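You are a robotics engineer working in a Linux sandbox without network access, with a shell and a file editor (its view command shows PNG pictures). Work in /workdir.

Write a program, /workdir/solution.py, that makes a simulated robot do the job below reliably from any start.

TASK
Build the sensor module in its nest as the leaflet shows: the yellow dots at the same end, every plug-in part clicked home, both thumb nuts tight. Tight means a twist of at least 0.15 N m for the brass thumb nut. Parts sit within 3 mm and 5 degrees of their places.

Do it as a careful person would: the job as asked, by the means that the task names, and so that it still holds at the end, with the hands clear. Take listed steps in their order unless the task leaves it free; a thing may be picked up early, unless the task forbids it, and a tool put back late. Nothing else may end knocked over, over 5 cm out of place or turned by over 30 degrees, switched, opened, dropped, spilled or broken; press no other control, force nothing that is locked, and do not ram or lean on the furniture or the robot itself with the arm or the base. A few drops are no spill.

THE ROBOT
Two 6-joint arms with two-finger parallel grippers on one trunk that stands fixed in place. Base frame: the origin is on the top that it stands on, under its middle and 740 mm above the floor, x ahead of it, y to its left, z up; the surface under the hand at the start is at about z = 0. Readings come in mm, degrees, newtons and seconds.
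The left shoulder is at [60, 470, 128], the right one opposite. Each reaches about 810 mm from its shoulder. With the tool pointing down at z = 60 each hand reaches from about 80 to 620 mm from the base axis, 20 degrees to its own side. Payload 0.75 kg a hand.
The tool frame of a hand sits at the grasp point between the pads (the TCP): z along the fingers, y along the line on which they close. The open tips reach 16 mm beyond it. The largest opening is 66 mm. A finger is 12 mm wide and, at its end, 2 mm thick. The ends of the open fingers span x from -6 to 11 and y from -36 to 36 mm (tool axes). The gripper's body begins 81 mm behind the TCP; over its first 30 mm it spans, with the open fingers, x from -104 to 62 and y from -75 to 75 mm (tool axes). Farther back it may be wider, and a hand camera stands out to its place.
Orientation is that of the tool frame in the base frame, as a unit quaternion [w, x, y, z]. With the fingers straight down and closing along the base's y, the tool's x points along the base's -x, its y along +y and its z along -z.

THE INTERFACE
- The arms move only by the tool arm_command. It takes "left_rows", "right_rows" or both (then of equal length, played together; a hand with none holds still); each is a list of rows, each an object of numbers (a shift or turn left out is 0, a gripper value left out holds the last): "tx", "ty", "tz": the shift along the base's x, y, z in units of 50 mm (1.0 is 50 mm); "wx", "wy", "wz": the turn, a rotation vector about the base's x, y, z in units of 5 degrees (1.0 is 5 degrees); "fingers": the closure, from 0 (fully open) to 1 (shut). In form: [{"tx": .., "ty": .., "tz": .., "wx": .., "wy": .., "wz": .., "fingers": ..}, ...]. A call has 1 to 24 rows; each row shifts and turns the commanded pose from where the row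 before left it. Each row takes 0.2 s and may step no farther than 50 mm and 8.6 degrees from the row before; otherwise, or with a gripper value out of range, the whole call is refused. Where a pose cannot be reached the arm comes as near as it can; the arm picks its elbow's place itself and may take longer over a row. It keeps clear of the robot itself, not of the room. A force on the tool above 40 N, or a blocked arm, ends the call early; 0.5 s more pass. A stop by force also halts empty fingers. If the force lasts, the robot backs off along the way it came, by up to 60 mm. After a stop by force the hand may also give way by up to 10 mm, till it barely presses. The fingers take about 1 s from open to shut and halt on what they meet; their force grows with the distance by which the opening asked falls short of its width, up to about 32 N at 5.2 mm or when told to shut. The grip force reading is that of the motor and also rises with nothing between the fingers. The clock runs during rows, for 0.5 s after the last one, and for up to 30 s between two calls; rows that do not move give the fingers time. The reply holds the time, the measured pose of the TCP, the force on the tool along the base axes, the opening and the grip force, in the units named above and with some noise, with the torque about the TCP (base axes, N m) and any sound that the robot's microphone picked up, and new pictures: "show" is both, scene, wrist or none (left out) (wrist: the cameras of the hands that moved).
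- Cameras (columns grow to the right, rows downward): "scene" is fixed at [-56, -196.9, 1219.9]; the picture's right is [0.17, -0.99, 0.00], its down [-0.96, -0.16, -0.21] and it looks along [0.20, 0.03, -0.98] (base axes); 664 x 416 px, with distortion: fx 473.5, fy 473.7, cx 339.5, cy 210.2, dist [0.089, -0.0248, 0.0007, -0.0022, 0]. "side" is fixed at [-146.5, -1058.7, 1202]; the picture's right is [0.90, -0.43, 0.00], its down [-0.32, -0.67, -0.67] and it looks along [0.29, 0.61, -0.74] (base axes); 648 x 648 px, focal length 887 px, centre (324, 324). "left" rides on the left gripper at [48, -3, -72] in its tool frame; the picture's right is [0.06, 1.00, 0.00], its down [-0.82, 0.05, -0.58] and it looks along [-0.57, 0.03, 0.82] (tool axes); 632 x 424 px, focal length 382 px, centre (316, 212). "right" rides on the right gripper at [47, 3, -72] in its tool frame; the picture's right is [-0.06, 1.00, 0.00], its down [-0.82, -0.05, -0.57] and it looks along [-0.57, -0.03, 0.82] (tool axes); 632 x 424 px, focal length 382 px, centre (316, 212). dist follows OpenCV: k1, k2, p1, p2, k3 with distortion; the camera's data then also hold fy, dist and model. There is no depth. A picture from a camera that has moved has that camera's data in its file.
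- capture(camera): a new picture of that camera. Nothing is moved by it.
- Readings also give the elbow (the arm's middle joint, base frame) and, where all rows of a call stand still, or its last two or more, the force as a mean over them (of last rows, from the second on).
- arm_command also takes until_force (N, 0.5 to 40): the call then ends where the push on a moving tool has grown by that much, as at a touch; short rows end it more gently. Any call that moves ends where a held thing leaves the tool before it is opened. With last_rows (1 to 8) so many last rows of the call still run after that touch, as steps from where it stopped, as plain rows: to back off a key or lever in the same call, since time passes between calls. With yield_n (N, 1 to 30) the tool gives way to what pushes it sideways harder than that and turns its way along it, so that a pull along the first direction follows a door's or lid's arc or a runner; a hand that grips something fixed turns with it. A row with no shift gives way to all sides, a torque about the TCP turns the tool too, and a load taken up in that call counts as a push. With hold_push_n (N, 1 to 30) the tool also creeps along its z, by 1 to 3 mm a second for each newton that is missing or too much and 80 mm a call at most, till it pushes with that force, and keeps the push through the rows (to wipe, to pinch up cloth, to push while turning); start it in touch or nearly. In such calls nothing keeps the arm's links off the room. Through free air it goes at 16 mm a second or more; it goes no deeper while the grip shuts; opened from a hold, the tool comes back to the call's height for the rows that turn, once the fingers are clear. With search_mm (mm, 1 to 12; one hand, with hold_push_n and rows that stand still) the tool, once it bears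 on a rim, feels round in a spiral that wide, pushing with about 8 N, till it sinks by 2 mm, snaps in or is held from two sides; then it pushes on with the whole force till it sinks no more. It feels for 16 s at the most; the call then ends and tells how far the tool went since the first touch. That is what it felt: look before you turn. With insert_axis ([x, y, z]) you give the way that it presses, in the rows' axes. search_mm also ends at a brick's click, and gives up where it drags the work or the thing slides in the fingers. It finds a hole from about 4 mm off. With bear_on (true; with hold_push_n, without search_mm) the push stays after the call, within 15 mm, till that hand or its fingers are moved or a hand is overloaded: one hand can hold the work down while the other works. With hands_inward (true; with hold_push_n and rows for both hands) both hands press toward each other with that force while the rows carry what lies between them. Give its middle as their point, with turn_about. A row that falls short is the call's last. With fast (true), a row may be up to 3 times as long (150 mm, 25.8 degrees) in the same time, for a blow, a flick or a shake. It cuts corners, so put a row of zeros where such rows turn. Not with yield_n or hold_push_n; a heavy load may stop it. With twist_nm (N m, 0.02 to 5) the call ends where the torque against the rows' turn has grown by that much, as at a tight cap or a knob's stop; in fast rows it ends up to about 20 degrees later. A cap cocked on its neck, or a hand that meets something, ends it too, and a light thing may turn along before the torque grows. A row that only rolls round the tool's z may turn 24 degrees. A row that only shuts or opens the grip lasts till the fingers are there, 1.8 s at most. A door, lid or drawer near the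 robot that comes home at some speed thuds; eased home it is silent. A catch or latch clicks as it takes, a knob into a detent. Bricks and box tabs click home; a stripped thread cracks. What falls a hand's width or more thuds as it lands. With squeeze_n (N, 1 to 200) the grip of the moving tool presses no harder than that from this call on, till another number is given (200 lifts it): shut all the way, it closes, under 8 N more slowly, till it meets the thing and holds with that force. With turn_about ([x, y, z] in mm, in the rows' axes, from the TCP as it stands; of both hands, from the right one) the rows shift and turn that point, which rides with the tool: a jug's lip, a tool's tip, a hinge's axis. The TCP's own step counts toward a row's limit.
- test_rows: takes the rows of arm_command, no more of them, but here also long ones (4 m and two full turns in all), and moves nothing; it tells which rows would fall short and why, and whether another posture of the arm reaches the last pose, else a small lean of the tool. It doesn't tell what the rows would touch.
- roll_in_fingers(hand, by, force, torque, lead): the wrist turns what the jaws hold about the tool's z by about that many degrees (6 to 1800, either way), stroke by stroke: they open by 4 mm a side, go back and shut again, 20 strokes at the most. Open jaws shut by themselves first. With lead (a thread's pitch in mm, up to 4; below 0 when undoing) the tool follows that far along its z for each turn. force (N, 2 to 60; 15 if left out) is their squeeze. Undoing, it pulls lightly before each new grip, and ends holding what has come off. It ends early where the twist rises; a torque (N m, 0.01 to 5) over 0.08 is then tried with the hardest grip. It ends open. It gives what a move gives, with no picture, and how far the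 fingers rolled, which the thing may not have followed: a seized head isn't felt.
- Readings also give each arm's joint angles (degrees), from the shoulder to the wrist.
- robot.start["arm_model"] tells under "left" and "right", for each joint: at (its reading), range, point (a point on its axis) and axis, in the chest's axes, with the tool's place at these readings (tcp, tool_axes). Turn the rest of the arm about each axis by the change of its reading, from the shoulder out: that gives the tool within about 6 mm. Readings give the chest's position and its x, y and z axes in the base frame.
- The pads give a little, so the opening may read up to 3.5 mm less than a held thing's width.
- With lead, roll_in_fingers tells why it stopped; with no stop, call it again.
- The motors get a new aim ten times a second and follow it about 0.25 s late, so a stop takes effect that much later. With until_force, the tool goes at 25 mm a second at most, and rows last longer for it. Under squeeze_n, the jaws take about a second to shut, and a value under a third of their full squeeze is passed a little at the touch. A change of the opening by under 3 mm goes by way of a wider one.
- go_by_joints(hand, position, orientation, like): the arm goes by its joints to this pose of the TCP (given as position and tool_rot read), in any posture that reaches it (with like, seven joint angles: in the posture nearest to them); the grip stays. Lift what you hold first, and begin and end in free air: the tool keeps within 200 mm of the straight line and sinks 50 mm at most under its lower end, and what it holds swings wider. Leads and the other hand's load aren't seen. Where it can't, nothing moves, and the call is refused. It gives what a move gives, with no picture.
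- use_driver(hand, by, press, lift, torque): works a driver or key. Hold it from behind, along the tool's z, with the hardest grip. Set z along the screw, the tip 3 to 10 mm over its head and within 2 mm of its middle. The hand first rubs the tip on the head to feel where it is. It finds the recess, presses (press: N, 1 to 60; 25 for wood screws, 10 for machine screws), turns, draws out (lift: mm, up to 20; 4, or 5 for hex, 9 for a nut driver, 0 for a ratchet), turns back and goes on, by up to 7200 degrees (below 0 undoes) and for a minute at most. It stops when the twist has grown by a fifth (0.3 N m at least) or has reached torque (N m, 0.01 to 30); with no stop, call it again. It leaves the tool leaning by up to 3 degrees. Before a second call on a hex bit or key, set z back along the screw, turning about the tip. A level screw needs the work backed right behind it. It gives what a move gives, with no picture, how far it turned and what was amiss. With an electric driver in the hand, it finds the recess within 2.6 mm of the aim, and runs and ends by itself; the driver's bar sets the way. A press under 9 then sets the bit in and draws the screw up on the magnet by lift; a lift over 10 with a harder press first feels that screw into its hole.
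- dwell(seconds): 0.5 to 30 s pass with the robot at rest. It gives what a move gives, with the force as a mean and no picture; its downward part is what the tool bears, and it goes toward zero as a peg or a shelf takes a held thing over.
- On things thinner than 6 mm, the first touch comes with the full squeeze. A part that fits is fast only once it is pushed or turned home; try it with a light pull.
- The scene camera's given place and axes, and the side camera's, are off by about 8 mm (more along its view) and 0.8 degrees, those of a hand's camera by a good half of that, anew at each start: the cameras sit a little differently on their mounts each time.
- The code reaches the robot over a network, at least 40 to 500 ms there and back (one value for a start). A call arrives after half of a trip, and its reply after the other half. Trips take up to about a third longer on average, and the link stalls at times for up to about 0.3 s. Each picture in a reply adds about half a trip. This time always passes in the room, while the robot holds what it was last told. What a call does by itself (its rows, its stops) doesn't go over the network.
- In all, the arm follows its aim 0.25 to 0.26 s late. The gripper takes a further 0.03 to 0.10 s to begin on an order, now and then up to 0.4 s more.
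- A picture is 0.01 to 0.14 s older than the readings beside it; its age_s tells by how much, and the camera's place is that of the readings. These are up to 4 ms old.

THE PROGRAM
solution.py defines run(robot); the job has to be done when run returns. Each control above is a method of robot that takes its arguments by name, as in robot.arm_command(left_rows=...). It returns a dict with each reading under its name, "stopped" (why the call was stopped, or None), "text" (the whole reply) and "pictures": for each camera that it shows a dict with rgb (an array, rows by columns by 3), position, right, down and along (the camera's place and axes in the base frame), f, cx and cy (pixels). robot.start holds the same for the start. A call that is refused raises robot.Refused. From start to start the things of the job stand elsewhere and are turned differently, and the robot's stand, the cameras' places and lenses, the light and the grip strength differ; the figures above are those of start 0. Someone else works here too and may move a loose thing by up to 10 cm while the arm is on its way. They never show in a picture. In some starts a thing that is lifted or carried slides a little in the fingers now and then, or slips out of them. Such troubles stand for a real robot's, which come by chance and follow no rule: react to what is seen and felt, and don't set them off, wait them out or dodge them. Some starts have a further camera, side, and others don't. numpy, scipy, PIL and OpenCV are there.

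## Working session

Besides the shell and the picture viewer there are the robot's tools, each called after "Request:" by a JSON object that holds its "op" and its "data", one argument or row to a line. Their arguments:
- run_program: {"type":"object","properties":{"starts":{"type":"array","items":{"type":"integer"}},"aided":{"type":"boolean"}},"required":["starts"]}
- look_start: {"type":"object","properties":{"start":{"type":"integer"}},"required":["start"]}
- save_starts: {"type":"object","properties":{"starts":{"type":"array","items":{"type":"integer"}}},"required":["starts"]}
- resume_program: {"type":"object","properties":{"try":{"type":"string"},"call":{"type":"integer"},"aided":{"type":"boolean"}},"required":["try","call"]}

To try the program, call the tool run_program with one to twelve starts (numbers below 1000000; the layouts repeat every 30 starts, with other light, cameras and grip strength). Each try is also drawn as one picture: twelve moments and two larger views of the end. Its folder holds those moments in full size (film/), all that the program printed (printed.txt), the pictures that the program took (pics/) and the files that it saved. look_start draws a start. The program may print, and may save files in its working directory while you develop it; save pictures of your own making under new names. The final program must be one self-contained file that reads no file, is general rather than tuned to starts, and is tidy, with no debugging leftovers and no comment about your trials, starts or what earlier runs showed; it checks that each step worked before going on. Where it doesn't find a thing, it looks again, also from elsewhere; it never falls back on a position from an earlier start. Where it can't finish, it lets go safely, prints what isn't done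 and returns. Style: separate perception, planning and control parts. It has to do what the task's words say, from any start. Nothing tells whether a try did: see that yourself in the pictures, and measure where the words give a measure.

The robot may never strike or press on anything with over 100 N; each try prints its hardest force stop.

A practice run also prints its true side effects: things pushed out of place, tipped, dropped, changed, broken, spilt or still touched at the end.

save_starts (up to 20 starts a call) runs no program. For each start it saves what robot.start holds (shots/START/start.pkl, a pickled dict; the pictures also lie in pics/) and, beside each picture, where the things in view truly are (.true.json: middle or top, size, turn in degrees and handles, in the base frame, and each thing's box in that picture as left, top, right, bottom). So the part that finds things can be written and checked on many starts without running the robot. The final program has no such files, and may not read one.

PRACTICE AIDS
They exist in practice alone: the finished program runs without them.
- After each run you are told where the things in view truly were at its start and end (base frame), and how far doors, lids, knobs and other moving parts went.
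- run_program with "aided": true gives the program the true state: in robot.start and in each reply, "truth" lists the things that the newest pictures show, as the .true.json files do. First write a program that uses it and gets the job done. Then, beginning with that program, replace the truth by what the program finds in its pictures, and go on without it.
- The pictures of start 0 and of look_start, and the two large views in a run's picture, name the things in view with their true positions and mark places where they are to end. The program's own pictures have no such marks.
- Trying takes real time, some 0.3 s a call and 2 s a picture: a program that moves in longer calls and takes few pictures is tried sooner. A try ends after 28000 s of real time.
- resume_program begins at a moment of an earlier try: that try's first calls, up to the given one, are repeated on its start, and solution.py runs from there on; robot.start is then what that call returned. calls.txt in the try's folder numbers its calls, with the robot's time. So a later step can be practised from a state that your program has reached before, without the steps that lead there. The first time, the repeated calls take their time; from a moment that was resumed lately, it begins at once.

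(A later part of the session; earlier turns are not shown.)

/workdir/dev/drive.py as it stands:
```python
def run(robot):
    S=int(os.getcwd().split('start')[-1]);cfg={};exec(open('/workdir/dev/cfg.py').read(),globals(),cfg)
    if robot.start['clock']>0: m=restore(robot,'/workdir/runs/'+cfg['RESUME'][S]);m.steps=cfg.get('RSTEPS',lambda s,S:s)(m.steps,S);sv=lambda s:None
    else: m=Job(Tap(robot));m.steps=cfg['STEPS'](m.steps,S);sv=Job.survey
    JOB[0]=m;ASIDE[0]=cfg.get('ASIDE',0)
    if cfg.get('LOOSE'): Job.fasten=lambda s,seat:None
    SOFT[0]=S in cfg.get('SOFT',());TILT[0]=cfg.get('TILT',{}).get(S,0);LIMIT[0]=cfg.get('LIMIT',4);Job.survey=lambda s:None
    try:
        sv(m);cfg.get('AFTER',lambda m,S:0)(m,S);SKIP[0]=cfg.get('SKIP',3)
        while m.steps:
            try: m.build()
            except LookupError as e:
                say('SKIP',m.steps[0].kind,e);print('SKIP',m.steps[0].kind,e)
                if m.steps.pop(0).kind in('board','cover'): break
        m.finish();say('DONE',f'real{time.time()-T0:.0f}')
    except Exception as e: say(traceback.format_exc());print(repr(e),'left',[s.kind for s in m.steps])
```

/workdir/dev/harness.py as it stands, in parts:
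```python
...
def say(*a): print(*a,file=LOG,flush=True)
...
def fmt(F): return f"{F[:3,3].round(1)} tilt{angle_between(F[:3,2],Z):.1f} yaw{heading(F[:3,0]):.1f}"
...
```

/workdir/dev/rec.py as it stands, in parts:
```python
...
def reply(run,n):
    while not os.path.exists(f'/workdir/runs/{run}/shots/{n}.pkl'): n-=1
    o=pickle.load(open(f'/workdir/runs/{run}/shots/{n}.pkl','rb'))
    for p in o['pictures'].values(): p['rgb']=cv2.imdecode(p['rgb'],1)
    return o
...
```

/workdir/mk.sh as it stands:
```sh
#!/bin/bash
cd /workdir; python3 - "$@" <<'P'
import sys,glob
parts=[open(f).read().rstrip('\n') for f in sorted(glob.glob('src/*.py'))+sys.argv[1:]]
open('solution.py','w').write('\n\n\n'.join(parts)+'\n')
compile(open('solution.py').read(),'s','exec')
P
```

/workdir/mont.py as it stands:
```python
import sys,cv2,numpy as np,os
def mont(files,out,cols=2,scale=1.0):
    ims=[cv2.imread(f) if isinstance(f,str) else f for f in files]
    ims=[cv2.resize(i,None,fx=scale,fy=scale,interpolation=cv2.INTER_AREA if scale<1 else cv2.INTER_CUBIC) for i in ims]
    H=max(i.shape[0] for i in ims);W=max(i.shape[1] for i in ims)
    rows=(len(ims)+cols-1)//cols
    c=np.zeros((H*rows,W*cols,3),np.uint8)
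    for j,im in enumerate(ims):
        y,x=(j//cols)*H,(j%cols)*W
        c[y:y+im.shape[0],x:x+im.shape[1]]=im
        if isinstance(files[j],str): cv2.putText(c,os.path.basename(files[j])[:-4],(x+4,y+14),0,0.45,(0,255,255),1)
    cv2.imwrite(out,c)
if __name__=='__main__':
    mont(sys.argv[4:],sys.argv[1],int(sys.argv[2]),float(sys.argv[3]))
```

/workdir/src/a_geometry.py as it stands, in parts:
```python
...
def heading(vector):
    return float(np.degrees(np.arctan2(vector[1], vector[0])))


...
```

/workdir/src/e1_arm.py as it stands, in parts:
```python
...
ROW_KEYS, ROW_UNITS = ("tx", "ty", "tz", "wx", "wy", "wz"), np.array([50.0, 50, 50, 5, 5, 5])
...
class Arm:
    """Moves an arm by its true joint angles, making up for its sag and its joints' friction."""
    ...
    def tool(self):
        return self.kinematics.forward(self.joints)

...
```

View /workdir/pics/m1.png

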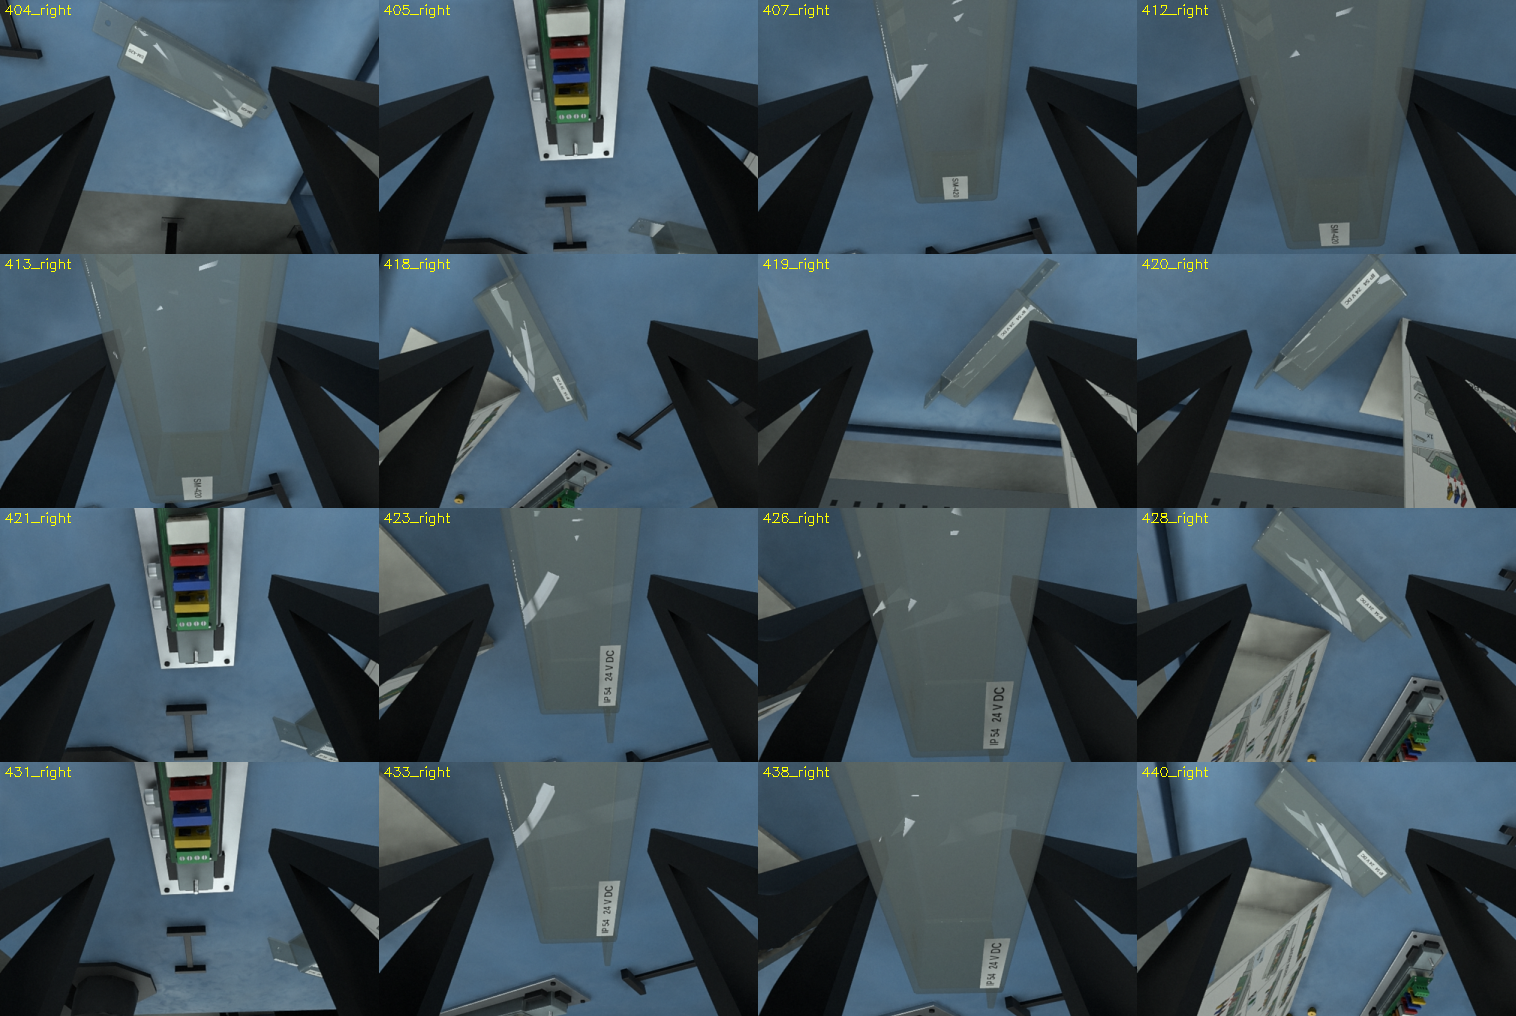

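View /workdir/pics/m2.png

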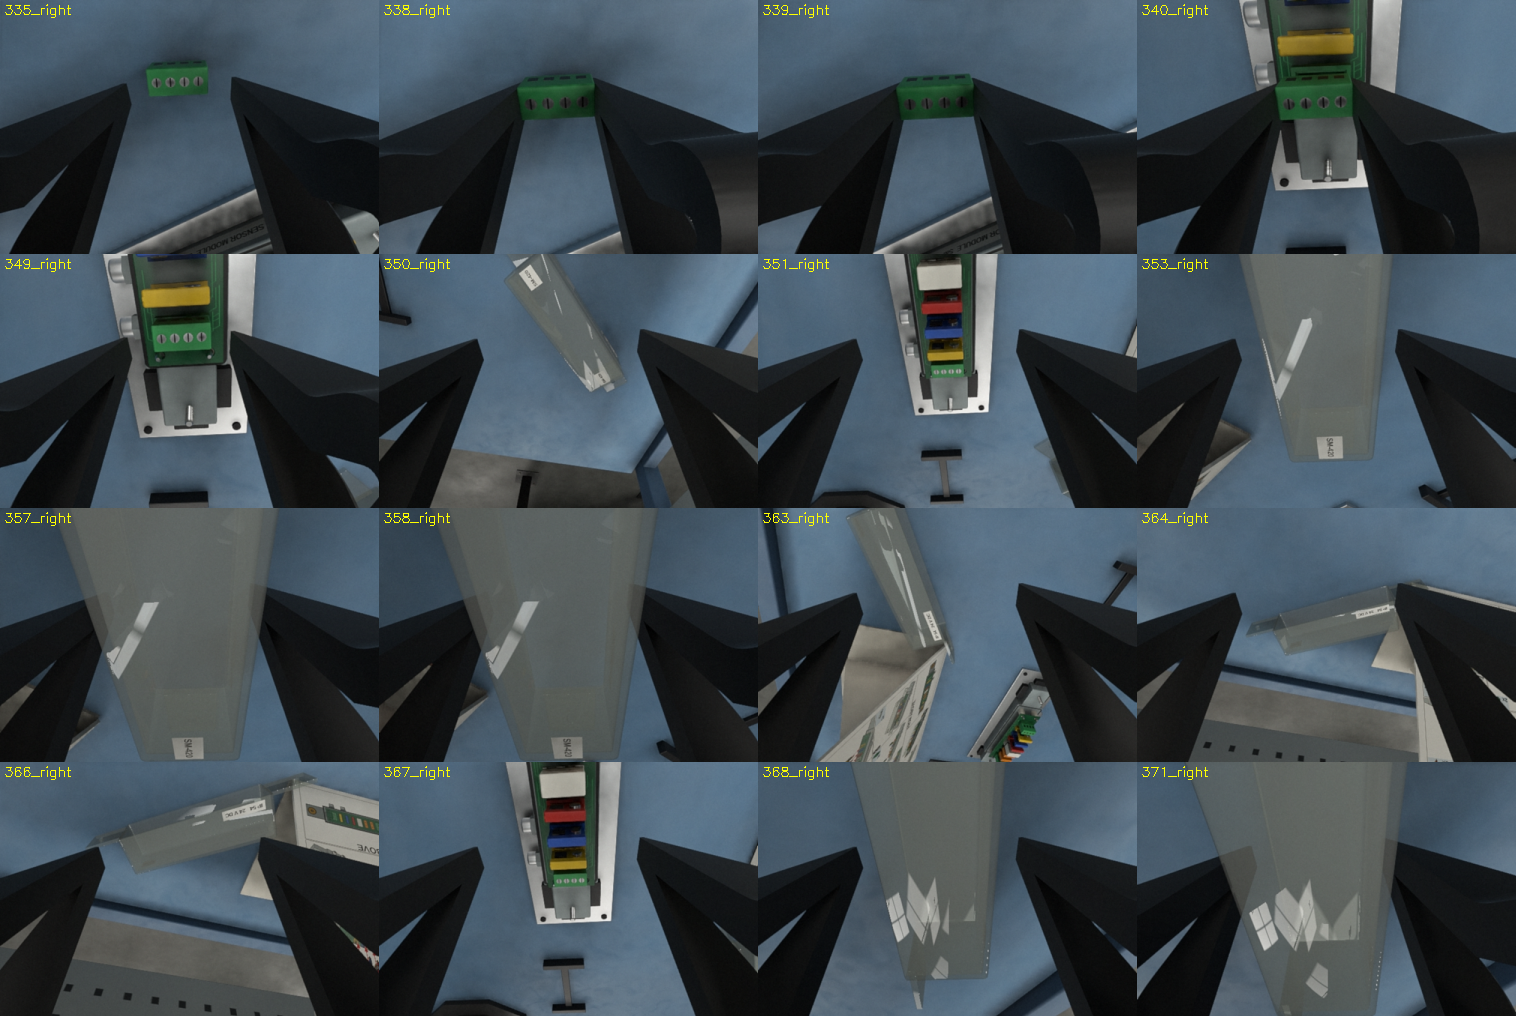

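```bash
cd /workdir && cat dev/harness.py | head -70; sed -n 60,135p src/d2_clearance.py; cat > dev/cfg.py <<'EOF'
RESUME={}
STEPS=lambda s,S:[x for x in s if x.kind=='cover']
LIMIT=1
SKIP=1
def AFTER(m,S):
    say('LEAFLET',[fmt(t.frame) for t in m.bench.fixtures if t.kind=='leaflet'])
    pl=Arm.play
    def play(s,rows,look=False,**k):
        if m.held is None: return pl(s,rows,look,**k)
        say('  ROWS from',s.tool[:3,3].round(),'heading',round(heading(s.tool[:3,0])),'w',s.width,'g',s.reply[s.side+'_grip_force'])
        for r in rows: say('     ',np.array([r.get(a,0) for a in ROW_KEYS])*ROW_UNITS//1)
        try: return pl(s,rows,look,**k)
        finally:
            say('  NOW',s.tool[:3,3].round(),'heading',round(heading(s.tool[:3,0])),'w',s.width,s.reply['stopped'],s.heard)
            if s.reply['stopped']: m.robot.capture(camera='scene')
    Arm.play=play
EOF
./mk.sh dev/harness.py dev/spy.py dev/drive.py
```

```text
# ---- development harness (not part of the final program)
import pickle,time,os,sys,traceback
np.set_printoptions(suppress=True,linewidth=200,precision=2)
LOG=open('log.txt','w')
def say(*a): print(*a,file=LOG,flush=True)
class Tap:
    def __init__(s,robot,n=0): s._r=robot;s.start=robot.start;s.Refused=robot.Refused;s.n=n;s.last=robot.start
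    def __getstate__(s): return {'n':s.n}
    def __setstate__(s,d): s.__dict__.update(d)
    def __getattr__(s,n):
        if n.startswith('_'): raise AttributeError(n)
        f=getattr(s._r,n)
        def g(**k):
            s.n+=1;o=f(**k);s.last=o;side=k.get('hand') or k.get('camera') or ('left' if 'left_rows' in k else 'right')
            if side not in('left','right'): side='left'
            rows=k.get(side+'_rows',[]);extra=' '.join(l for l in o['text'].split('\n') if l and not any(l.startswith(p) for p in('left joints allow','right joints allow','clock','left_','right_','chest','Pict','pict','truth')))[:260]
            say(f"#{s.n} t{o['clock']:.1f} {n[:6]} {side[0]} r{len(rows)}",{a:b for a,b in k.items() if a not in('left_rows','right_rows','show','hand','position','orientation','like','camera')} or '',np.array(o[side+'_position']).round(1),'w',o[side+'_width'],'F',np.array(o[side+'_contact_force']).round(0),*(['Mz',o[side+'_moment'][2]] if abs(o[side+'_moment'][2])>0 and len(rows)>20 and 'fingers' in rows[0] and len(rows[0])==1 else []),o['stopped'] or '',extra)
            if o.get('pictures'):
                os.makedirs('shots',exist_ok=True);pickle.dump({**o,'pictures':{c:{**p,'rgb':cv2.imencode('.png',p['rgb'])[1]} for c,p in o['pictures'].items()}},open(f'shots/{s.n}.pkl','wb'))
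            return o
        return g
NPIC=[0]
def snap(view,things,tag,others=()):
    im=cv2.resize(np.ascontiguousarray(view.rgb.clip(0,255).astype(np.uint8)[...,::-1]),None,fx=2,fy=2,interpolation=cv2.INTER_CUBIC)
    for k,t in enumerate(things):
        for u,v in (outline(view,t,[o for o in list(others)+list(things) if o is not t]).pixels+.5)*2-.5: cv2.circle(im,(int(round(u*4)),int(round(v*4))),5,[(255,0,255),(0,255,255),(0,0,255)][k%3],-1,cv2.LINE_AA,2)
    NPIC[0]+=1;name=f'v{NPIC[0]:03d}_{tag}.jpg'.replace(' ','_');cv2.imwrite(name,np.ascontiguousarray(im[::-1,::-1]),[1,85]);return name
def fmt(F): return f"{F[:3,3].round(1)} tilt{angle_between(F[:3,2],Z):.1f} yaw{heading(F[:3,0]):.1f}"
class Pk(pickle.Pickler):
    def persistent_id(s,o): return o.__name__ if isinstance(o,type) and globals().get(o.__name__) is o and o.__module__==Tap.__module__ else None
class Un(pickle.Unpickler):
    def persistent_load(s,n): return globals()[n]
def checkpoint(job,tag):
    Pk(open(f'ck_{job.robot.n}.pkl','wb')).dump(job);say('CHECKPOINT',job.robot.n,tag)
def restore(robot,path):
    job=Un(open(path,'rb')).load();tap=job.robot;tap._r=robot;tap.start=tap.last=robot.start;tap.Refused=robot.Refused;return job
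    def margin(self, points):
        """The widest margin by which all the points clear everything; below zero if they don't."""
        clear = int((self.heights(points) <= points[:, 2]).all(1).sum())
        return self.MARGINS[clear - 1] if clear else -1

    def room(self, tool, width, opening):
        """The margin that the hand has at a pose."""
        body = self.margin(apply(tool, BODY_POINTS) - 6 * Z) - 4
        return min(self.margin(apply(tool, finger_points(width, opening))), 2 * body)


def arm_points(kinematics, joints, carried):
    """Points on the underside of the forearm, the hand and what it carries."""
    elbow, wrist, _, tool = kinematics.chain(joints)
    fingers = finger_points(OPEN, OPEN)[::6]
    return np.vstack([np.linspace(elbow, wrist, 10) - 40 * Z, apply(tool, np.vstack([BODY_POINTS, fingers, carried]))])


def leeway(kinematics, joints, terrain, carried):
    """The margin that the arm and its load have in a posture."""
    load = apply(kinematics.forward(joints), carried) - kinematics.shoulder
    if (np.hypot(load[:, 0], load[:, 1]) < 105).any():
        return -1
    return terrain.margin(arm_points(kinematics, joints, carried) - 10 * Z)


def own_room(kinematics, tool):
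    """About how far the gripper's body is from meeting the arm's own base."""
    points = apply(tool, CORE_POINTS) - kinematics.shoulder
    return np.hypot(points[:, 0], points[:, 1]).min() - 126


def drawn_back(kinematics, joints, radius, height):
    """A posture with the same waist and roll, but with the hand upright, high and no farther out than `radius`."""
    reach = np.clip(norm((kinematics.forward(joints)[:3, 3] - kinematics.shoulder)[:2]), min(radius, 300), radius)
    posture = kinematics.solve(pose(kinematics.shoulder * [1, 1, 0] + [reach, 0, height], tool_down()))
    posture[[0, 5]] = joints[[0, 5]]
    return posture


def route(kinematics, begin, end, terrain, carried):
    """A free path of joint angles between two raised postures: straight, drawn back or round the front."""
    @functools.lru_cache(maxsize=None)
    def margin(first, last):
        count = int(np.abs(np.subtract(last, first)) @ [0.5, 0.5, 0.5, 0.2, 0.2, 0.2]) + 2
        return min(leeway(kinematics, joints, terrain, carried) for joints in np.linspace(first, last, count + 1)[1:])

    def paths():
        yield [end]
        for radius, height in ((480, 180), (380, 200), (300, 230), (220, 280)):
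            first, last = (drawn_back(kinematics, joints, radius, height) for joints in (begin, end))
            yield from ([last, end], [first, end], [first, last, end])
            for roll in (begin[5], end[5], -90.0, 90.0):
                yield [first, np.r_[first[:5], roll], np.r_[last[:5], roll], last, end]
        for angle in (12, 24):
            first, last = (np.r_[joints[0] - np.clip(joints[0], -angle, angle), joints[1:]] for joints in (begin, end))
            yield from ([last, end], [first, end], [first, last, end])

    most = min(leeway(kinematics, joints, terrain, carried) for joints in (begin, end))
    for needed in (min(most, 11), min(most, 2)):
        for path in paths():
            if all(margin(tuple(a), tuple(b)) >= max(needed, 0) for a, b in zip([begin, *path], path)):
                return path
    raise Setback("there is no free way for the hand")


def overhead(kinematics, tool, carried, least=0.0):
    """A posture above a pose: so high that the fingers and their load pass over the module, if that can be reached."""
    lowest = apply(tool, np.vstack([finger_points(OPEN, OPEN), carried]))[:, 2].min()
    for lift in np.linspace(max(PASSING_HEIGHT - lowest, least), 0, 12):
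        joints = kinematics.solve(shifted(tool, Z * lift), reserve=0.3 * (lift > 0))
        if joints is not None:
            return joints
    raise Setback(f"{tool[:3, 3].round()} is out of reach")
```

Request:
{"op": "run_program", "data": {
  "starts": [115,116,55,56],
  "aided": true
}}

```text
start 115: the program ran to its end; ended at 125 s after 50 calls; force stops 0; side effects: none; picture: runs/046_start115/film.png
truly, at the start (base frame, mm): circuit board middle [148.0, -274.0, 5.0], turned -68.0 degrees; clear cover middle [502.0, -398.0, 28.0], turned 157.0 degrees; spacer middle [480.0, 446.0, 7.0], turned -148.0 degrees; spacer middle [358.0, -28.0, 7.0], turned -24.0 degrees; spacer middle [411.0, 417.0, 15.0], turned -82.0 degrees; spacer middle [283.0, 375.0, 15.0], turned 163.0 degrees; terminal plug middle [339.0, 347.0, 15.0], turned -8.0 degrees; blade fuse middle [135.0, 65.0, 5.0], turned -5.0 degrees; blade fuse middle [399.0, -124.0, 5.0], turned 58.0 degrees; relay middle [314.0, 485.0, 14.0], turned -179.0 degrees; red sensor card middle [248.0, 250.0, 25.0], turned -88.0 degrees; blue sensor card middle [301.0, 402.0, 25.0], turned -88.0 degrees; yellow sensor card middle [243.0, 350.0, 25.0], turned -88.0 degrees; terminal plug middle [257.0, 192.0, 7.0], turned -107.0 degrees; brass thumb nut middle [513.0, 208.0, 8.0], turned -105.0 degrees; brass thumb nut middle [456.0, 162.0, 8.0], turned -115.0 degrees
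truly, at the end (base frame, mm): circuit board middle [148.0, -274.0, 5.0], turned -68.0 degrees; clear cover middle [270.0, 1.0, 56.0], turned -90.0 degrees; spacer middle [480.0, 446.0, 7.0], turned -148.0 degrees; spacer middle [358.0, -28.0, 7.0], turned -24.0 degrees; spacer middle [411.0, 417.0, 15.0], turned -82.0 degrees; spacer middle [283.0, 375.0, 15.0], turned 163.0 degrees; terminal plug middle [339.0, 347.0, 15.0], turned -8.0 degrees; blade fuse middle [135.0, 65.0, 5.0], turned -5.0 degrees; blade fuse middle [399.0, -124.0, 5.0], turned 58.0 degrees; relay middle [314.0, 485.0, 14.0], turned -179.0 degrees; red sensor card middle [248.0, 250.0, 25.0], turned -88.0 degrees; blue sensor card middle [301.0, 402.0, 25.0], turned -88.0 degrees; yellow sensor card middle [243.0, 350.0, 25.0], turned -88.0 degrees; terminal plug middle [257.0, 192.0, 7.0], turned -107.0 degrees; brass thumb nut middle [513.0, 208.0, 8.0], turned -105.0 degrees; brass thumb nut middle [456.0, 162.0, 8.0], turned -115.0 degrees

start 116: the program ran to its end; ended at 133 s after 51 calls; force stops 0; side effects: none; picture: runs/046_start116/film.png
truly, at the start (base frame, mm): circuit board middle [110.0, -247.0, 5.0], turned -73.0 degrees; clear cover middle [515.0, -345.0, 28.0], turned 136.0 degrees; spacer middle [92.0, 318.0, 7.0], turned 56.0 degrees; spacer middle [274.0, 502.0, 7.0], turned -22.0 degrees; spacer middle [486.0, 470.0, 7.0], turned 52.0 degrees; spacer middle [414.0, 316.0, 15.0], turned -97.0 degrees; terminal plug middle [321.0, 332.0, 20.0], turned 16.0 degrees; blade fuse middle [46.0, 98.0, 5.0], turned 78.0 degrees; blade fuse middle [550.0, 268.0, 5.0], turned -29.0 degrees; relay middle [423.0, 64.0, 16.0], turned -26.0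 degrees; red sensor card middle [240.0, 255.0, 25.0], turned -90.0 degrees; blue sensor card middle [300.0, 405.0, 25.0], turned -90.0 degrees; yellow sensor card middle [240.0, 355.0, 25.0], turned -90.0 degrees; terminal plug middle [372.0, 189.0, 7.0], turned -129.0 degrees; brass thumb nut middle [563.0, 389.0, 8.0], turned -58.0 degrees; brass thumb nut middle [477.0, 305.0, 8.0], turned 47.0 degrees
truly, at the end (base frame, mm): circuit board middle [110.0, -247.0, 5.0], turned -73.0 degrees; clear cover middle [270.0, 2.0, 56.0], turned -90.0 degrees; spacer middle [92.0, 318.0, 7.0], turned 56.0 degrees; spacer middle [274.0, 502.0, 7.0], turned -22.0 degrees; spacer middle [486.0, 470.0, 7.0], turned 52.0 degrees; spacer middle [414.0, 316.0, 15.0], turned -97.0 degrees; terminal plug middle [321.0, 332.0, 20.0], turned 16.0 degrees; blade fuse middle [46.0, 98.0, 5.0], turned 78.0 degrees; blade fuse middle [550.0, 268.0, 5.0], turned -29.0 degrees; relay middle [423.0, 64.0, 16.0], turned -26.0 degrees; red sensor card middle [240.0, 255.0, 25.0], turned -90.0 degrees; blue sensor card middle [300.0, 405.0, 25.0], turned -90.0 degrees; yellow sensor card middle [240.0, 355.0, 25.0], turned -90.0 degrees; terminal plug middle [372.0, 189.0, 7.0], turned -129.0 degrees; brass thumb nut middle [563.0, 389.0, 8.0], turned -58.0 degrees; brass thumb nut middle [477.0, 305.0, 8.0], turned 47.0 degrees

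start 55: the program ran to its end; ended at 139 s after 49 calls; force stops 0; side effects: none; picture: runs/046_start55/film.png
truly, at the start (base frame, mm): circuit board middle [148.0, -274.0, 5.0], turned -68.0 degrees; clear cover middle [502.0, -398.0, 28.0], turned 157.0 degrees; spacer middle [480.0, 446.0, 7.0], turned -148.0 degrees; spacer middle [358.0, -28.0, 7.0], turned -24.0 degrees; spacer middle [411.0, 417.0, 15.0], turned -82.0 degrees; spacer middle [283.0, 375.0, 15.0], turned 163.0 degrees; terminal plug middle [339.0, 347.0, 15.0], turned -8.0 degrees; blade fuse middle [135.0, 65.0, 5.0], turned -5.0 degrees; blade fuse middle [399.0, -124.0, 5.0], turned 58.0 degrees; relay middle [314.0, 485.0, 14.0], turned -179.0 degrees; red sensor card middle [248.0, 250.0, 25.0], turned -88.0 degrees; blue sensor card middle [301.0, 402.0, 25.0], turned -88.0 degrees; yellow sensor card middle [243.0, 350.0, 25.0], turned -88.0 degrees; terminal plug middle [257.0, 192.0, 7.0], turned -107.0 degrees; brass thumb nut middle [513.0, 208.0, 8.0], turned -105.0 degrees; brass thumb nut middle [456.0, 162.0, 8.0], turned -115.0 degrees
truly, at the end (base frame, mm): circuit board middle [148.0, -274.0, 5.0], turned -68.0 degrees; clear cover middle [269.0, 1.0, 56.0], turned -90.0 degrees; spacer middle [480.0, 446.0, 7.0], turned -148.0 degrees; spacer middle [358.0, -28.0, 7.0], turned -24.0 degrees; spacer middle [411.0, 417.0, 15.0], turned -82.0 degrees; spacer middle [283.0, 375.0, 15.0], turned 163.0 degrees; terminal plug middle [339.0, 347.0, 15.0], turned -8.0 degrees; blade fuse middle [135.0, 65.0, 5.0], turned -5.0 degrees; blade fuse middle [399.0, -124.0, 5.0], turned 58.0 degrees; relay middle [314.0, 485.0, 14.0], turned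 -179.0 degrees; red sensor card middle [248.0, 250.0, 25.0], turned -88.0 degrees; blue sensor card middle [301.0, 402.0, 25.0], turned -88.0 degrees; yellow sensor card middle [243.0, 350.0, 25.0], turned -88.0 degrees; terminal plug middle [257.0, 192.0, 7.0], turned -107.0 degrees; brass thumb nut middle [513.0, 208.0, 8.0], turned -105.0 degrees; brass thumb nut middle [456.0, 162.0, 8.0], turned -115.0 degrees

start 56: the program ran to its end; ended at 135 s after 51 calls; force stops 0; side effects: none; picture: runs/046_start56/film.png
truly, at the start (base frame, mm): circuit board middle [110.0, -247.0, 5.0], turned -73.0 degrees; clear cover middle [515.0, -345.0, 28.0], turned 136.0 degrees; spacer middle [92.0, 318.0, 7.0], turned 56.0 degrees; spacer middle [274.0, 502.0, 7.0], turned -22.0 degrees; spacer middle [486.0, 470.0, 7.0], turned 52.0 degrees; spacer middle [414.0, 316.0, 15.0], turned -97.0 degrees; terminal plug middle [321.0, 332.0, 20.0], turned 16.0 degrees; blade fuse middle [46.0, 98.0, 5.0], turned 78.0 degrees; blade fuse middle [550.0, 268.0, 5.0], turned -29.0 degrees; relay middle [423.0, 64.0, 16.0], turned -26.0 degrees; red sensor card middle [240.0, 255.0, 25.0], turned -90.0 degrees; blue sensor card middle [300.0, 405.0, 25.0], turned -90.0 degrees; yellow sensor card middle [240.0, 355.0, 25.0], turned -90.0 degrees; terminal plug middle [372.0, 189.0, 7.0], turned -129.0 degrees; brass thumb nut middle [563.0, 389.0, 8.0], turned -58.0 degrees; brass thumb nut middle [477.0, 305.0, 8.0], turned 47.0 degrees
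truly, at the end (base frame, mm): circuit board middle [110.0, -247.0, 5.0], turned -73.0 degrees; clear cover middle [269.0, 2.0, 56.0], turned -89.0 degrees; spacer middle [92.0, 318.0, 7.0], turned 56.0 degrees; spacer middle [274.0, 502.0, 7.0], turned -22.0 degrees; spacer middle [486.0, 470.0, 7.0], turned 52.0 degrees; spacer middle [414.0, 316.0, 15.0], turned -97.0 degrees; terminal plug middle [321.0, 332.0, 20.0], turned 16.0 degrees; blade fuse middle [46.0, 98.0, 5.0], turned 78.0 degrees; blade fuse middle [550.0, 268.0, 5.0], turned -29.0 degrees; relay middle [423.0, 64.0, 16.0], turned -26.0 degrees; red sensor card middle [240.0, 255.0, 25.0], turned -90.0 degrees; blue sensor card middle [300.0, 405.0, 25.0], turned -90.0 degrees; yellow sensor card middle [240.0, 355.0, 25.0], turned -90.0 degrees; terminal plug middle [372.0, 189.0, 7.0], turned -129.0 degrees; brass thumb nut middle [563.0, 389.0, 8.0], turned -58.0 degrees; brass thumb nut middle [477.0, 305.0, 8.0], turned 47.0 degrees
```

```bash
cd /workdir && for s in 115 116; do echo == $s; grep -A70 -E '^===== ' runs/046_start$s/log.txt | cut -c1-170 | head -62; grep LEAFLET runs/046_start$s/log.txt; done
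```

```text
== 115
===== cover t65 cpu12 real73 rss305
#29 t75.0 arm_co l r18  [290.8 583.1 298.9] w 66.0 F [12.  4.  5.]  
#30 t77.0 arm_co r r7  [ 423.9 -411.5  260.9] w 66.0 F [-13.  -3.  -7.]  
  inspected cover ('[ 500.  -393.3    0.7] tilt0.5 yaw157.4', 0.0) was [ 499. -392.   28.] v001_inspect_cover.jpg
  TRUE [502.0, -398.0, 28.0] tilt 0 yaw 157.0 [0.0, 55.0]
  plan right 0 0 final cost0.0+0.0 open66,66 tilt0,0 cpu0.2
#31 t81.1 arm_co r r15  [270.1  -4.9 164. ] w 66.0 F [ 9. 19.  5.]  
  fit sight housing sup0.72 n455 [ 0.3  0.   0.8 -0.  -0.   0. ] v002_sight_housing.jpg
#32 t86.9 arm_co r r24  [ 489.8 -305.8  126.9] w 66.0 F [18.  9.  1.]  
#33 t89.3 arm_co r r9  [ 498.9 -395.6   84. ] w 66.0 F [1. 1. 5.]  
  fit refit cover sup0.58 n332 [-0.8 -0.8  0.6  0.7  0.3 -0.2] v003_refit_cover.jpg
#34 t90.5 arm_co r r2  [ 498.6 -395.7   76.6] w 66.0 F [-0. -0.  4.]  
     miss [-0.64 -0.84  0.43 -0.08  0.09 -0.13]
#35 t91.5 arm_co r r2  [ 500.7 -394.1   75.4] w 66.0 F [-4. -0.  2.]  
     miss [ 1.45  0.77 -0.79  0.27 -0.26  0.08]
#36 t92.5 arm_co r r2  [ 498.8 -395.9   53.2] w 66.0 F [2. 1. 5.]  
     miss [-0.3  -0.9   1.19 -0.2  -0.11  0.22]
#37 t93.5 arm_co r r2  [ 499.6 -395.3   51.5] w 66.0 F [-13.  -2.   2.]  
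     miss [ 0.48 -0.3  -0.5  -0.11 -0.07 -0.11]
#38 t95.0 arm_co r r1  [ 500.4 -394.8   51.3] w 57.2 F [-14.  -2.   1.]  
  ROWS from [ 498. -391.   53.] heading -23 w 57.2 g 32.8
      [ 0.  0. 11.  0. -1.  0.]
      [ 0.  0. 11.  0. -1.  0.]
      [ 0.  0. 11.  0. -1.  0.]
      [-1.  0. 11.  0. -1.  0.]
      [0. 0. 0. 0. 0. 0.]
#39 t96.6 arm_co r r5  [ 501.8 -393.7   80.6] w 57.2 F [12.  2. -5.]  
  NOW [ 499. -390.   82.] heading -23 w 57.2 None 
  fit hand cover sup0.57 n427 [ 0.3  0.  -0.9  0.4 -0.4  0.1] v004_hand_cover.jpg
  ROWS from [ 499. -390.   82.] heading -23 w 57.2 g 32.1
      [ 1. -1. 36. -1.  0. -1.]
      [-3. -2. 37. -1.  0. -1.]
      [ -1.   0. -10.  -1.   1.   0.]
      [-2.  1. 32.  0. -2. -1.]
      [ 0. -1. -2.  0.  0. -9.]
      [ 0. -1. -2.  0.  0. -9.]
      [ 0. -1. -2.  0.  0. -9.]
      [ 0. -1. -2.  0.  0. -9.]
      [ 0. -1. -2.  0.  0. -9.]
      [ 0. -1. -2.  0.  0. -9.]
      [ 0. -1. -2.  0.  0. -9.]
      [-7. 43. -1. -1.  0.  5.]
      [-11.  43.  -1.  -1.   0.   5.]
      [-15.  42.  -1.  -1.   0.   5.]
      [-20.  41.  -1.  -1.   0.   5.]
      [-24.  39.  -1.  -1.   0.   5.]
      [-28.  37.  -1.  -1.   0.   5.]
      [-32.  34.  -1.  -1.   0.   5.]
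      [-35.  31.  -1.  -1.   0.   5.]
      [-38.  27.  -1.  -1.   0.   5.]
      [-41.  24.  -1.  -1.   0.   5.]
      [ 0. -1.  0.  0.  0. -9.]
      [ 0. -1.  0.  0.  0. -9.]
      [ 0. -1.  0.  0.  0. -9.]
      [ 0. -1.  0.  0.  0. -9.]
      [ 0. -1.  0.  0.  0. -9.]
      [ 0. -1.  0.  0.  0. -9.]
      [ 0. -1.  0.  0.  0. -9.]
      [ 0. -1.  0.  0.  0. -9.]
      [ 0. -1.  0.  0.  0. -9.]
      [ 0. -1.  0.  0.  0. -9.]
      [ 0. -1.  0.  0.  0. -9.]
LEAFLET ['[500. -32.   0.] tilt0.0 yaw0.0']
== 116
===== cover t68 cpu13 real77 rss304
#29 t78.2 arm_co l r17  [285.5 571.7 300.4] w 65.9 F [11.  4.  7.]  
#30 t80.5 arm_co r r8  [ 447.9 -372.   259.9] w 65.9 F [-16.  -5.  -8.]  
  inspected cover ('[ 511.1 -340.7    1. ] tilt0.4 yaw135.9', 0.0) was [ 514. -340.   28.] v001_inspect_cover.jpg
  TRUE [515.0, -345.0, 28.0] tilt 0 yaw 136.0 [0.0, 55.0]
  plan right 0 0 final cost0.0+0.0 open66,66 tilt0,0 cpu0.1
#31 t85.0 arm_co r r16  [269.   -0.3 159.9] w 65.9 F [11. 23.  6.]  
  fit sight housing sup0.71 n484 [ 1.3  1.5  0.9  0.1  0.  -0. ] v002_sight_housing.jpg
#32 t90.7 arm_co r r24  [ 498.9 -280.9  123.5] w 65.9 F [20. 10.  3.]  
#33 t92.8 arm_co r r7  [ 510.8 -338.6   82.2] w 65.9 F [3. 1. 6.]  
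  fit refit cover sup0.66 n346 [ 1.2 -1.5  1.4  0.2 -0.4 -0. ] v003_refit_cover.jpg
#34 t94.1 arm_co r r2  [ 511.3 -338.8   76.8] w 65.9 F [3. 2. 6.]  
     miss [-0.19  0.37  1.39 -0.07 -0.2   0.03]
#35 t95.2 arm_co r r2  [ 511.  -338.6   51.5] w 65.9 F [3. 2. 6.]  
     miss [-0.17  0.41  0.25 -0.02 -0.22 -0.08]
#36 t96.7 arm_co r r1  [ 510.5 -338.8   50.3] w 57.4 F [3. 2. 9.]  
  ROWS from [ 508. -337.   53.] heading -44 w 57.4 g 25.4
      [ 0.  0. 10.  0. -1. -1.]
      [ 0.  0. 10.  0. -1. -1.]
      [ 0.  0. 10.  0. -1. -1.]
      [ 0.  0. 10.  0. -1. -1.]
      [ 0.  0. 10.  0. -1. -1.]
      [0. 0. 0. 0. 0. 0.]
#37 t98.7 arm_co r r6  [ 508.8 -338.8   77.2] w 57.4 F [  0.   0. -10.]  
  NOW [ 506. -337.   80.] heading -44 w 57.4 None 
  fit hand cover sup0.68 n410 [ 2.2 -0.  -1.5  0.7  0.4  0.1] v004_hand_cover.jpg
  ROWS from [ 506. -337.   80.] heading -44 w 57.4 g 25.0
      [-1. -1. 36. -1.  0. -1.]
      [-5. -2. 36. -1.  0. -1.]
      [  0.  -1. -11.  -1.   1.  -1.]
      [-2.  1. 33.  0. -2. -1.]
      [ 0. -1. -3.  0.  0. -8.]
      [ 0. -1. -3.  0. -1. -8.]
      [ 0. -1. -3.  0. -1. -8.]
      [ 0. -1. -3.  0. -1. -8.]
      [-14.  43.  -1.  -1.   0.   5.]
      [-18.  42.  -1.  -1.   0.   5.]
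      [-22.  40.  -1.  -1.   0.   5.]
      [-26.  38.  -1.  -1.   0.   5.]
      [-30.  35.  -1.  -1.   0.   5.]
      [-33.  32.  -1.  -1.   0.   5.]
      [-36.  29.  -1.  -1.   0.   5.]
      [-39.  26.  -1.  -1.   0.   5.]
      [-42.  22.  -1.  -1.   0.   5.]
      [ 0. -1.  0.  0. -1. -9.]
      [ 0. -1.  0.  0. -1. -9.]
      [ 0. -1.  0.  0. -1. -9.]
      [ 0. -1.  0.  0. -1. -9.]
      [ 0. -1.  0.  0. -1. -9.]
      [ 0. -1.  0.  0.  0. -9.]
      [ 0. -1.  0.  0.  0. -9.]
      [ 0. -1.  0.  0.  0. -9.]
      [ 0. -1.  0.  0.  0. -9.]
      [ 0. -1.  0.  0.  0. -9.]
      [ 0. -1.  0.  0.  0. -9.]
      [ 0. -1.  0.  0.  0. -9.]
      [ 0. -1.  0.  0.  0. -9.]
      [ 0. -1.  0.  0.  0. -9.]
      [ 0. -1.  0.  0.  0. -9.]
      [ 0. -1.  0.  0.  0. -9.]
      [ 0. -1.  0.  0.  0. -9.]
      [ 0. -1.  0.  0.  0. -9.]
LEAFLET ['[460.1  11.2   0. ] tilt0.0 yaw3.0']
```

```bash
cd /workdir && cat src/c3_layout.py | sed -n 1,175p
```

```text
# =============================================================================
# Perception: colours, and the large things as seen from above
# =============================================================================

AREA_LOW, AREA_HIGH = np.array([-200.0, -860.0]), np.array([800.0, 860.0])


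def colour_masks(rgb):
    """Sorts white-balanced colours into the classes that the things of the job have."""
    hue, saturation, value = np.moveaxis(cv2.cvtColor(rgb.astype(np.float32), cv2.COLOR_RGB2HSV), -1, 0)
    vivid = (saturation > 0.42) & (saturation * value > 22)
    blue = (hue > 195) & (hue < 245)
    return {"bench": blue & (saturation > 0.27) & (saturation < 0.62) & (value > 62),
            "dark": (value < 105) & (saturation < 0.25),
            "light": (value >= 105) & (saturation < 0.25),
            "clear": (hue > 150) & (hue < 235) & (saturation > 0.05) & (saturation < 0.3) & (value > 85),
            "white": (value >= 112) & (saturation < 0.2),
            "red": vivid & ((hue < 14) | (hue > 340)),
            "warm": (saturation > 0.35) & (saturation * value > 14) & (hue >= 14) & (hue < 75),
            "green": (saturation > 0.3) & (saturation * value > 16) & (hue > 100) & (hue < 170),
            "blue": blue & (hue > 214) & (saturation > 0.62) & (value > 70)}


class Mosaic:
    """The share of the views that show each colour class at each place of a level plane."""

    CELL = 4.0

    def __init__(self, views, height):
        xs, ys = (np.arange(low, high, self.CELL) for low, high in zip(AREA_LOW, AREA_HIGH))
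        self.points = np.stack([*np.meshgrid(xs, ys, indexing="ij"), np.full((len(xs), len(ys)), float(height))], -1)
        self.share, total = {}, np.full(self.points.shape[:2], 1e-6)
        for view in views:
            pixels = view.project(self.points)
            steepness = -unit(self.points - view.eye)[..., 2]
            weight = view.sees(pixels) * (view.depth(self.points) > 20) * steepness ** 4
            total += weight
            for name, mask in colour_masks(view.colours(pixels)).items():
                self.share[name] = self.share.get(name, 0) + weight * mask
        self.share = {name: (share / total).astype(np.float32) for name, share in self.share.items()}
        self.seen = total > 1e-3

    def under(self, thing, margin):
        local = apply(inverse(thing.frame), self.points)[..., :2]
        return ((local > thing.solid.low[:2] - margin) & (local < thing.solid.high[:2] + margin)).all(-1)

    def rectangles(self, inside, outside, length, width, yaws=range(0, 180, 5), open_behind=False):
        """The likeliest places and turns of a rectangle of one look on a ground of another, the best first."""
        reach = int((np.hypot(length, width) / 2 + 24) / self.CELL)
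        grid = np.stack(np.meshgrid(*[np.arange(-reach, reach + 1) * self.CELL] * 2, indexing="ij"), -1)
        scores = []
        for yaw in yaws:
            local = grid @ turn(Z * yaw)[:2, :2]
            beyond = (np.abs(local) - [length / 2, width / 2]).max(-1)
            core, ring = beyond < 0, (beyond > 2) & (beyond < 24) & ~(open_behind & (local[..., 0] > 0))
            scores.append(sum(cv2.filter2D(share, -1, (kernel / kernel.sum()).astype(np.float32), borderType=0)
                              for share, kernel in ((inside, core), (outside, ring))))
        best = np.max(scores, 0)
        while best.max() > 0.5:
            cell = np.unravel_index(best.argmax(), best.shape)
            yield flat_pose(*self.points[cell][:2], 0, yaws[np.argmax([score[cell] for score in scores])])
            best[np.linalg.norm(self.points - self.points[cell], axis=2) < length / 2] = -np.inf


def coverage(view, thing):
    """How much of a thing's top the view has in sight, weighted by its size in the picture."""
    solid = thing.solid
    grid = np.stack(np.meshgrid(*np.linspace(solid.low, solid.high, 9).T[:2], solid.high[2]), -1).reshape(-1, 3)
    points = apply(thing.frame, grid)
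    depth = view.depth(points)
    return float((view.sees(view.project(points)) * (depth > 20) / np.maximum(depth, 250)).mean() * view.focal)


def locate(view, thing, others=(), reach=70, spread=(15, 15, 15, 5, 5, 5), turns=range(-8, 9, 2)):
    """Fits a thing whose place in the picture is only roughly known."""
    others = overlapping(view, thing, others)
    frame = search(view, outline(view, thing, others, 7), reach, turns) @ thing.frame
    return fit_thing(view, Thing(thing.kind, frame), spread, others, reaches=(14, 8, 5, 4))


# kind: height at which it is looked for, its colours, the size of that patch, the turns that it may have
LARGE = {"nest": (12, ("light",), 350, 100, (0, 180)), "tray": (8, ("dark",), 209, 219, (0, 90, 180, 270)),
         "board": (4, ("green",), 180, 46, (0, 180)), "cover": (30, ("clear",), 230, 66, (0,))}


def find_large(kind, views, known=(), spread=(15, 15, 15, 5, 5, 5)):
    """The best fit of a large thing and the view that gave it, leaving out the places of known things."""
    height, colours, length, width, turns = LARGE[kind]
    mosaic = Mosaic(views, height)
    inside = sum(mosaic.share[name] for name in colours)
    for other in known:
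        inside[mosaic.under(other, 5)] = 0
    best = Fit(np.eye(4)), None
    for place in itertools.islice(mosaic.rectangles(inside, mosaic.share["bench"] - inside, length, width), 3):
        for yaw in turns:
            thing = Thing(kind, place @ flat_pose(0, 0, 0, yaw) @ pose(-SHAPES[kind].middle * [1, 1, 0]))
            view = max(views, key=lambda view: coverage(view, thing))
            fit = locate(view, thing, known, 45, spread)
            if fit.count > 100 and fit.support > best[0].support:
                best = fit, view
        if best[0].support > 0.55:
            break
    return best


def find_leaflet(ground, known):
    """The leaflet, by the light patch that its foot makes on the bench."""
    light = ground.share["light"] * (ground.share["bench"] < 0.1)
    for other in known:
        light[ground.under(other, 15)] = 0
    places = ground.rectangles(light, ground.share["bench"] - light, 180, 420, range(-45, 46, 3), open_behind=True)
    place = next(places, None)
    return None if place is None else Thing("leaflet", place @ pose(-92 * X))
```

```bash
cd /workdir && grep -H -E 'left the tool|slipped|shifted too far' runs/0[23]*/printed.txt runs/045*/printed.txt 2>/dev/null | grep -v ':nut: the .* arm stopped' | sed 's/runs\///; s/printed.txt://' | cut -c1-120; echo; grep -H -E '^SETBACK.*(left the tool|slipped|too far|stopped in row)' runs/0[23]*/log.txt | sed 's/runs\///; s/log.txt://' | cut -c1-140 | grep -v 'force on' | head -50; ls -d runs/0[23]* | wc -l; python mont.py pics/m1.png 4 0.6 $(ls runs/045_start127/pics/*.png | tail -36 | head -16)
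```

```text
021_start1/nut: the nut has shifted too far in the fingers
021_start1/nut: the nut has shifted too far in the fingers
021_start1/nut: the nut has slipped
021_start9/nut: the nut has shifted too far in the fingers
021_start9/nut: the nut has shifted too far in the fingers
024_start0/blue card: the blue card has shifted too far in the fingers
024_start0/yellow card: the yellow card has shifted too far in the fingers
024_start1/board: the right arm stopped: stopped in row 9 (right hand): the held thing left the tool; the commanded pose
024_start3/blue card: the blue card has shifted too far in the fingers
024_start4/spacer: the spacer has shifted too far in the fingers
024_start4/yellow card: the yellow card has shifted too far in the fingers
024_start5/yellow card: the yellow card has shifted too far in the fingers
024_start5/fuse: the left arm stopped: stopped in row 1 (left hand): the held thing left the tool; the commanded pose is
024_start6/red card: the red card has shifted too far in the fingers
024_start8/red card: the red card has shifted too far in the fingers
024_start8/red card: the red card has shifted too far in the fingers
024_start8/blue card: the blue card has slipped
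024_start8/nut: the nut has shifted too far in the fingers
024_start8/nut: the nut has slipped
025_start14/yellow card: the yellow card has shifted too far in the fingers
025_start2/spacer: the left arm stopped: stopped in row 19 (left hand): the held thing left the tool; the commanded pose
025_start2/board: the board has shifted too far in the fingers
027_start19/nut: the nut has shifted too far in the fingers
029_start29/board: the board has slipped
029_start29/board: the board has slipped
030_start17/yellow card: the yellow card has shifted too far in the fingers
030_start20/fuse: the fuse has shifted too far in the fingers
030_start28/board: the right arm stopped: stopped in row 8 (right hand): the held thing left the tool; the commanded pos
030_start5/nut: the nut has shifted too far in the fingers
034_start45/board: the board has slipped
034_start45/board: the right arm stopped: stopped in row 8 (right hand): the held thing left the tool; the commanded pos
034_start48/nut: the nut has slipped
035_start1/nut: the nut has shifted too far in the fingers
035_start10/nut: the nut has shifted too far in the fingers
035_start10/nut: the nut has shifted too far in the fingers
035_start7/nut: the nut has shifted too far in the fingers
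036_start60/board: the right arm stopped: stopped in row 8 (right hand): the held thing left the tool; the commanded pos
036_start70/cover: the right arm stopped: stopped in row 5 (right hand): the held thing left the tool; the commanded pos
037_start106/nut: the nut has shifted too far in the fingers
037_start114/red card: the red card has shifted too far in the fingers
038_start122/the left arm stopped: stopped in row 3 (left hand): the held thing left the tool; the commanded pose is now
038_start152/the left arm stopped: stopped in row 6 (left hand): the held thing left the tool; the commanded pose is now
038_start182/the left arm stopped: stopped in row 5 (left hand): the held thing left the tool; the commanded pose is now
039_start122/spacer: the left arm stopped: stopped in row 19 (left hand): the held thing left the tool; the commanded po
039_start152/spacer: the left arm stopped: stopped in row 10 (left hand): the held thing left the tool; the commanded po
039_start182/spacer: the left arm stopped: stopped in row 5 (left hand): the held thing left the tool; the commanded pos
039_start182/spacer: the left arm stopped: stopped in row 4 (left hand): the held thing left the tool; the commanded pos
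039_start212/spacer: the left arm stopped: stopped in row 11 (left hand): the held thing left the tool; the commanded po
039_start212/spacer: the left arm stopped: stopped in row 5 (left hand): the held thing left the tool; the commanded pos
045_start115/cover: the right arm stopped: stopped in row 8 (right hand): the held thing left the tool; the commanded po
045_start116/cover: the right arm stopped: stopped in row 11 (right hand): the held thing left the tool; the commanded p
045_start127/cover: the cover has slipped
045_start332/spacer: the spacer has slipped

021_start1/SETBACK the nut has shifted too far in the fingers
021_start1/SETBACK the nut has shifted too far in the fingers
021_start1/SETBACK the nut has slipped
021_start4/SETBACK the left arm stopped: stopped in row 24 (left hand): the held thing left the tool; the commanded pose is now the measured
021_start9/SETBACK the nut has shifted too far in the fingers
021_start9/SETBACK the nut has shifted too far in the fingers
024_start0/SETBACK the blue card has shifted too far in the fingers
024_start0/SETBACK the yellow card has shifted too far in the fingers
024_start1/SETBACK the right arm stopped: stopped in row 9 (right hand): the held thing left the tool; the commanded pose is now the measure
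024_start3/SETBACK the blue card has shifted too far in the fingers
024_start4/SETBACK the spacer has shifted too far in the fingers
024_start4/SETBACK the yellow card has shifted too far in the fingers
024_start5/SETBACK the yellow card has shifted too far in the fingers
024_start5/SETBACK the left arm stopped: stopped in row 1 (left hand): the held thing left the tool; the commanded pose is now the measured 
024_start6/SETBACK the red card has shifted too far in the fingers
024_start8/SETBACK the red card has shifted too far in the fingers
024_start8/SETBACK the red card has shifted too far in the fingers
024_start8/SETBACK the blue card has slipped
024_start8/SETBACK the nut has shifted too far in the fingers
024_start8/SETBACK the nut has slipped
025_start10/SETBACK the left arm stopped: stopped in row 8 (left hand): the held thing left the tool; the commanded pose is now the measured
025_start14/SETBACK the yellow card has shifted too far in the fingers
025_start2/SETBACK the left arm stopped: stopped in row 19 (left hand): the held thing left the tool; the commanded pose is now the measured
025_start2/SETBACK the board has shifted too far in the fingers
027_start19/SETBACK the nut has shifted too far in the fingers
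027_start22/SETBACK the right arm stopped: stopped in row 22 (right hand): the held thing left the tool; the commanded pose is now the measu
027_start22/SETBACK the right arm stopped: stopped in row 21 (right hand): the held thing left the tool; the commanded pose is now the measu
029_start1/SETBACK the right arm stopped: stopped in row 7 (right hand): the held thing left the tool; the commanded pose is now the measure
029_start1/SETBACK the left arm stopped: stopped in row 10 (left hand): the held thing left the tool; the commanded pose is now the measured
029_start13/SETBACK the right arm stopped: stopped in row 22 (right hand): the held thing left the tool; the commanded pose is now the measu
029_start20/SETBACK the right arm stopped: stopped in row 22 (right hand): the held thing left the tool; the commanded pose is now the measu
029_start29/SETBACK the board has slipped
029_start29/SETBACK the board has slipped
030_start16/SETBACK the left arm stopped: stopped in row 22 (left hand): the held thing left the tool; the commanded pose is now the measure
030_start17/SETBACK the yellow card has shifted too far in the fingers
030_start17/SETBACK the right arm stopped: stopped in row 22 (right hand): the held thing left the tool; the commanded pose is now the measu
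030_start20/SETBACK the fuse has shifted too far in the fingers
030_start20/SETBACK the left arm stopped: stopped in row 12 (left hand): the arm was blocked (hand on something outside); the commanded pose
030_start28/SETBACK the right arm stopped: stopped in row 8 (right hand): the held thing left the tool; the commanded pose is now the measur
030_start5/SETBACK the nut has shifted too far in the fingers
030_start7/SETBACK the left arm stopped: stopped in row 8 (left hand): the held thing left the tool; the commanded pose is now the measured 
031_start47/SETBACK the left arm stopped: stopped in row 22 (left hand): the held thing left the tool; the commanded pose is now the measure
031_start50/SETBACK the right arm stopped: stopped in row 22 (right hand): the held thing left the tool; the commanded pose is now the measu
034_start37/SETBACK the left arm stopped: stopped in row 22 (left hand): the held thing left the tool; the commanded pose is now the measure
034_start45/SETBACK the board has slipped
034_start45/SETBACK the right arm stopped: stopped in row 8 (right hand): the held thing left the tool; the commanded pose is now the measur
034_start48/SETBACK the nut has slipped
035_start1/SETBACK the nut has shifted too far in the fingers
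035_start10/SETBACK the nut has shifted too far in the fingers
035_start10/SETBACK the nut has shifted too far in the fingers
122
```

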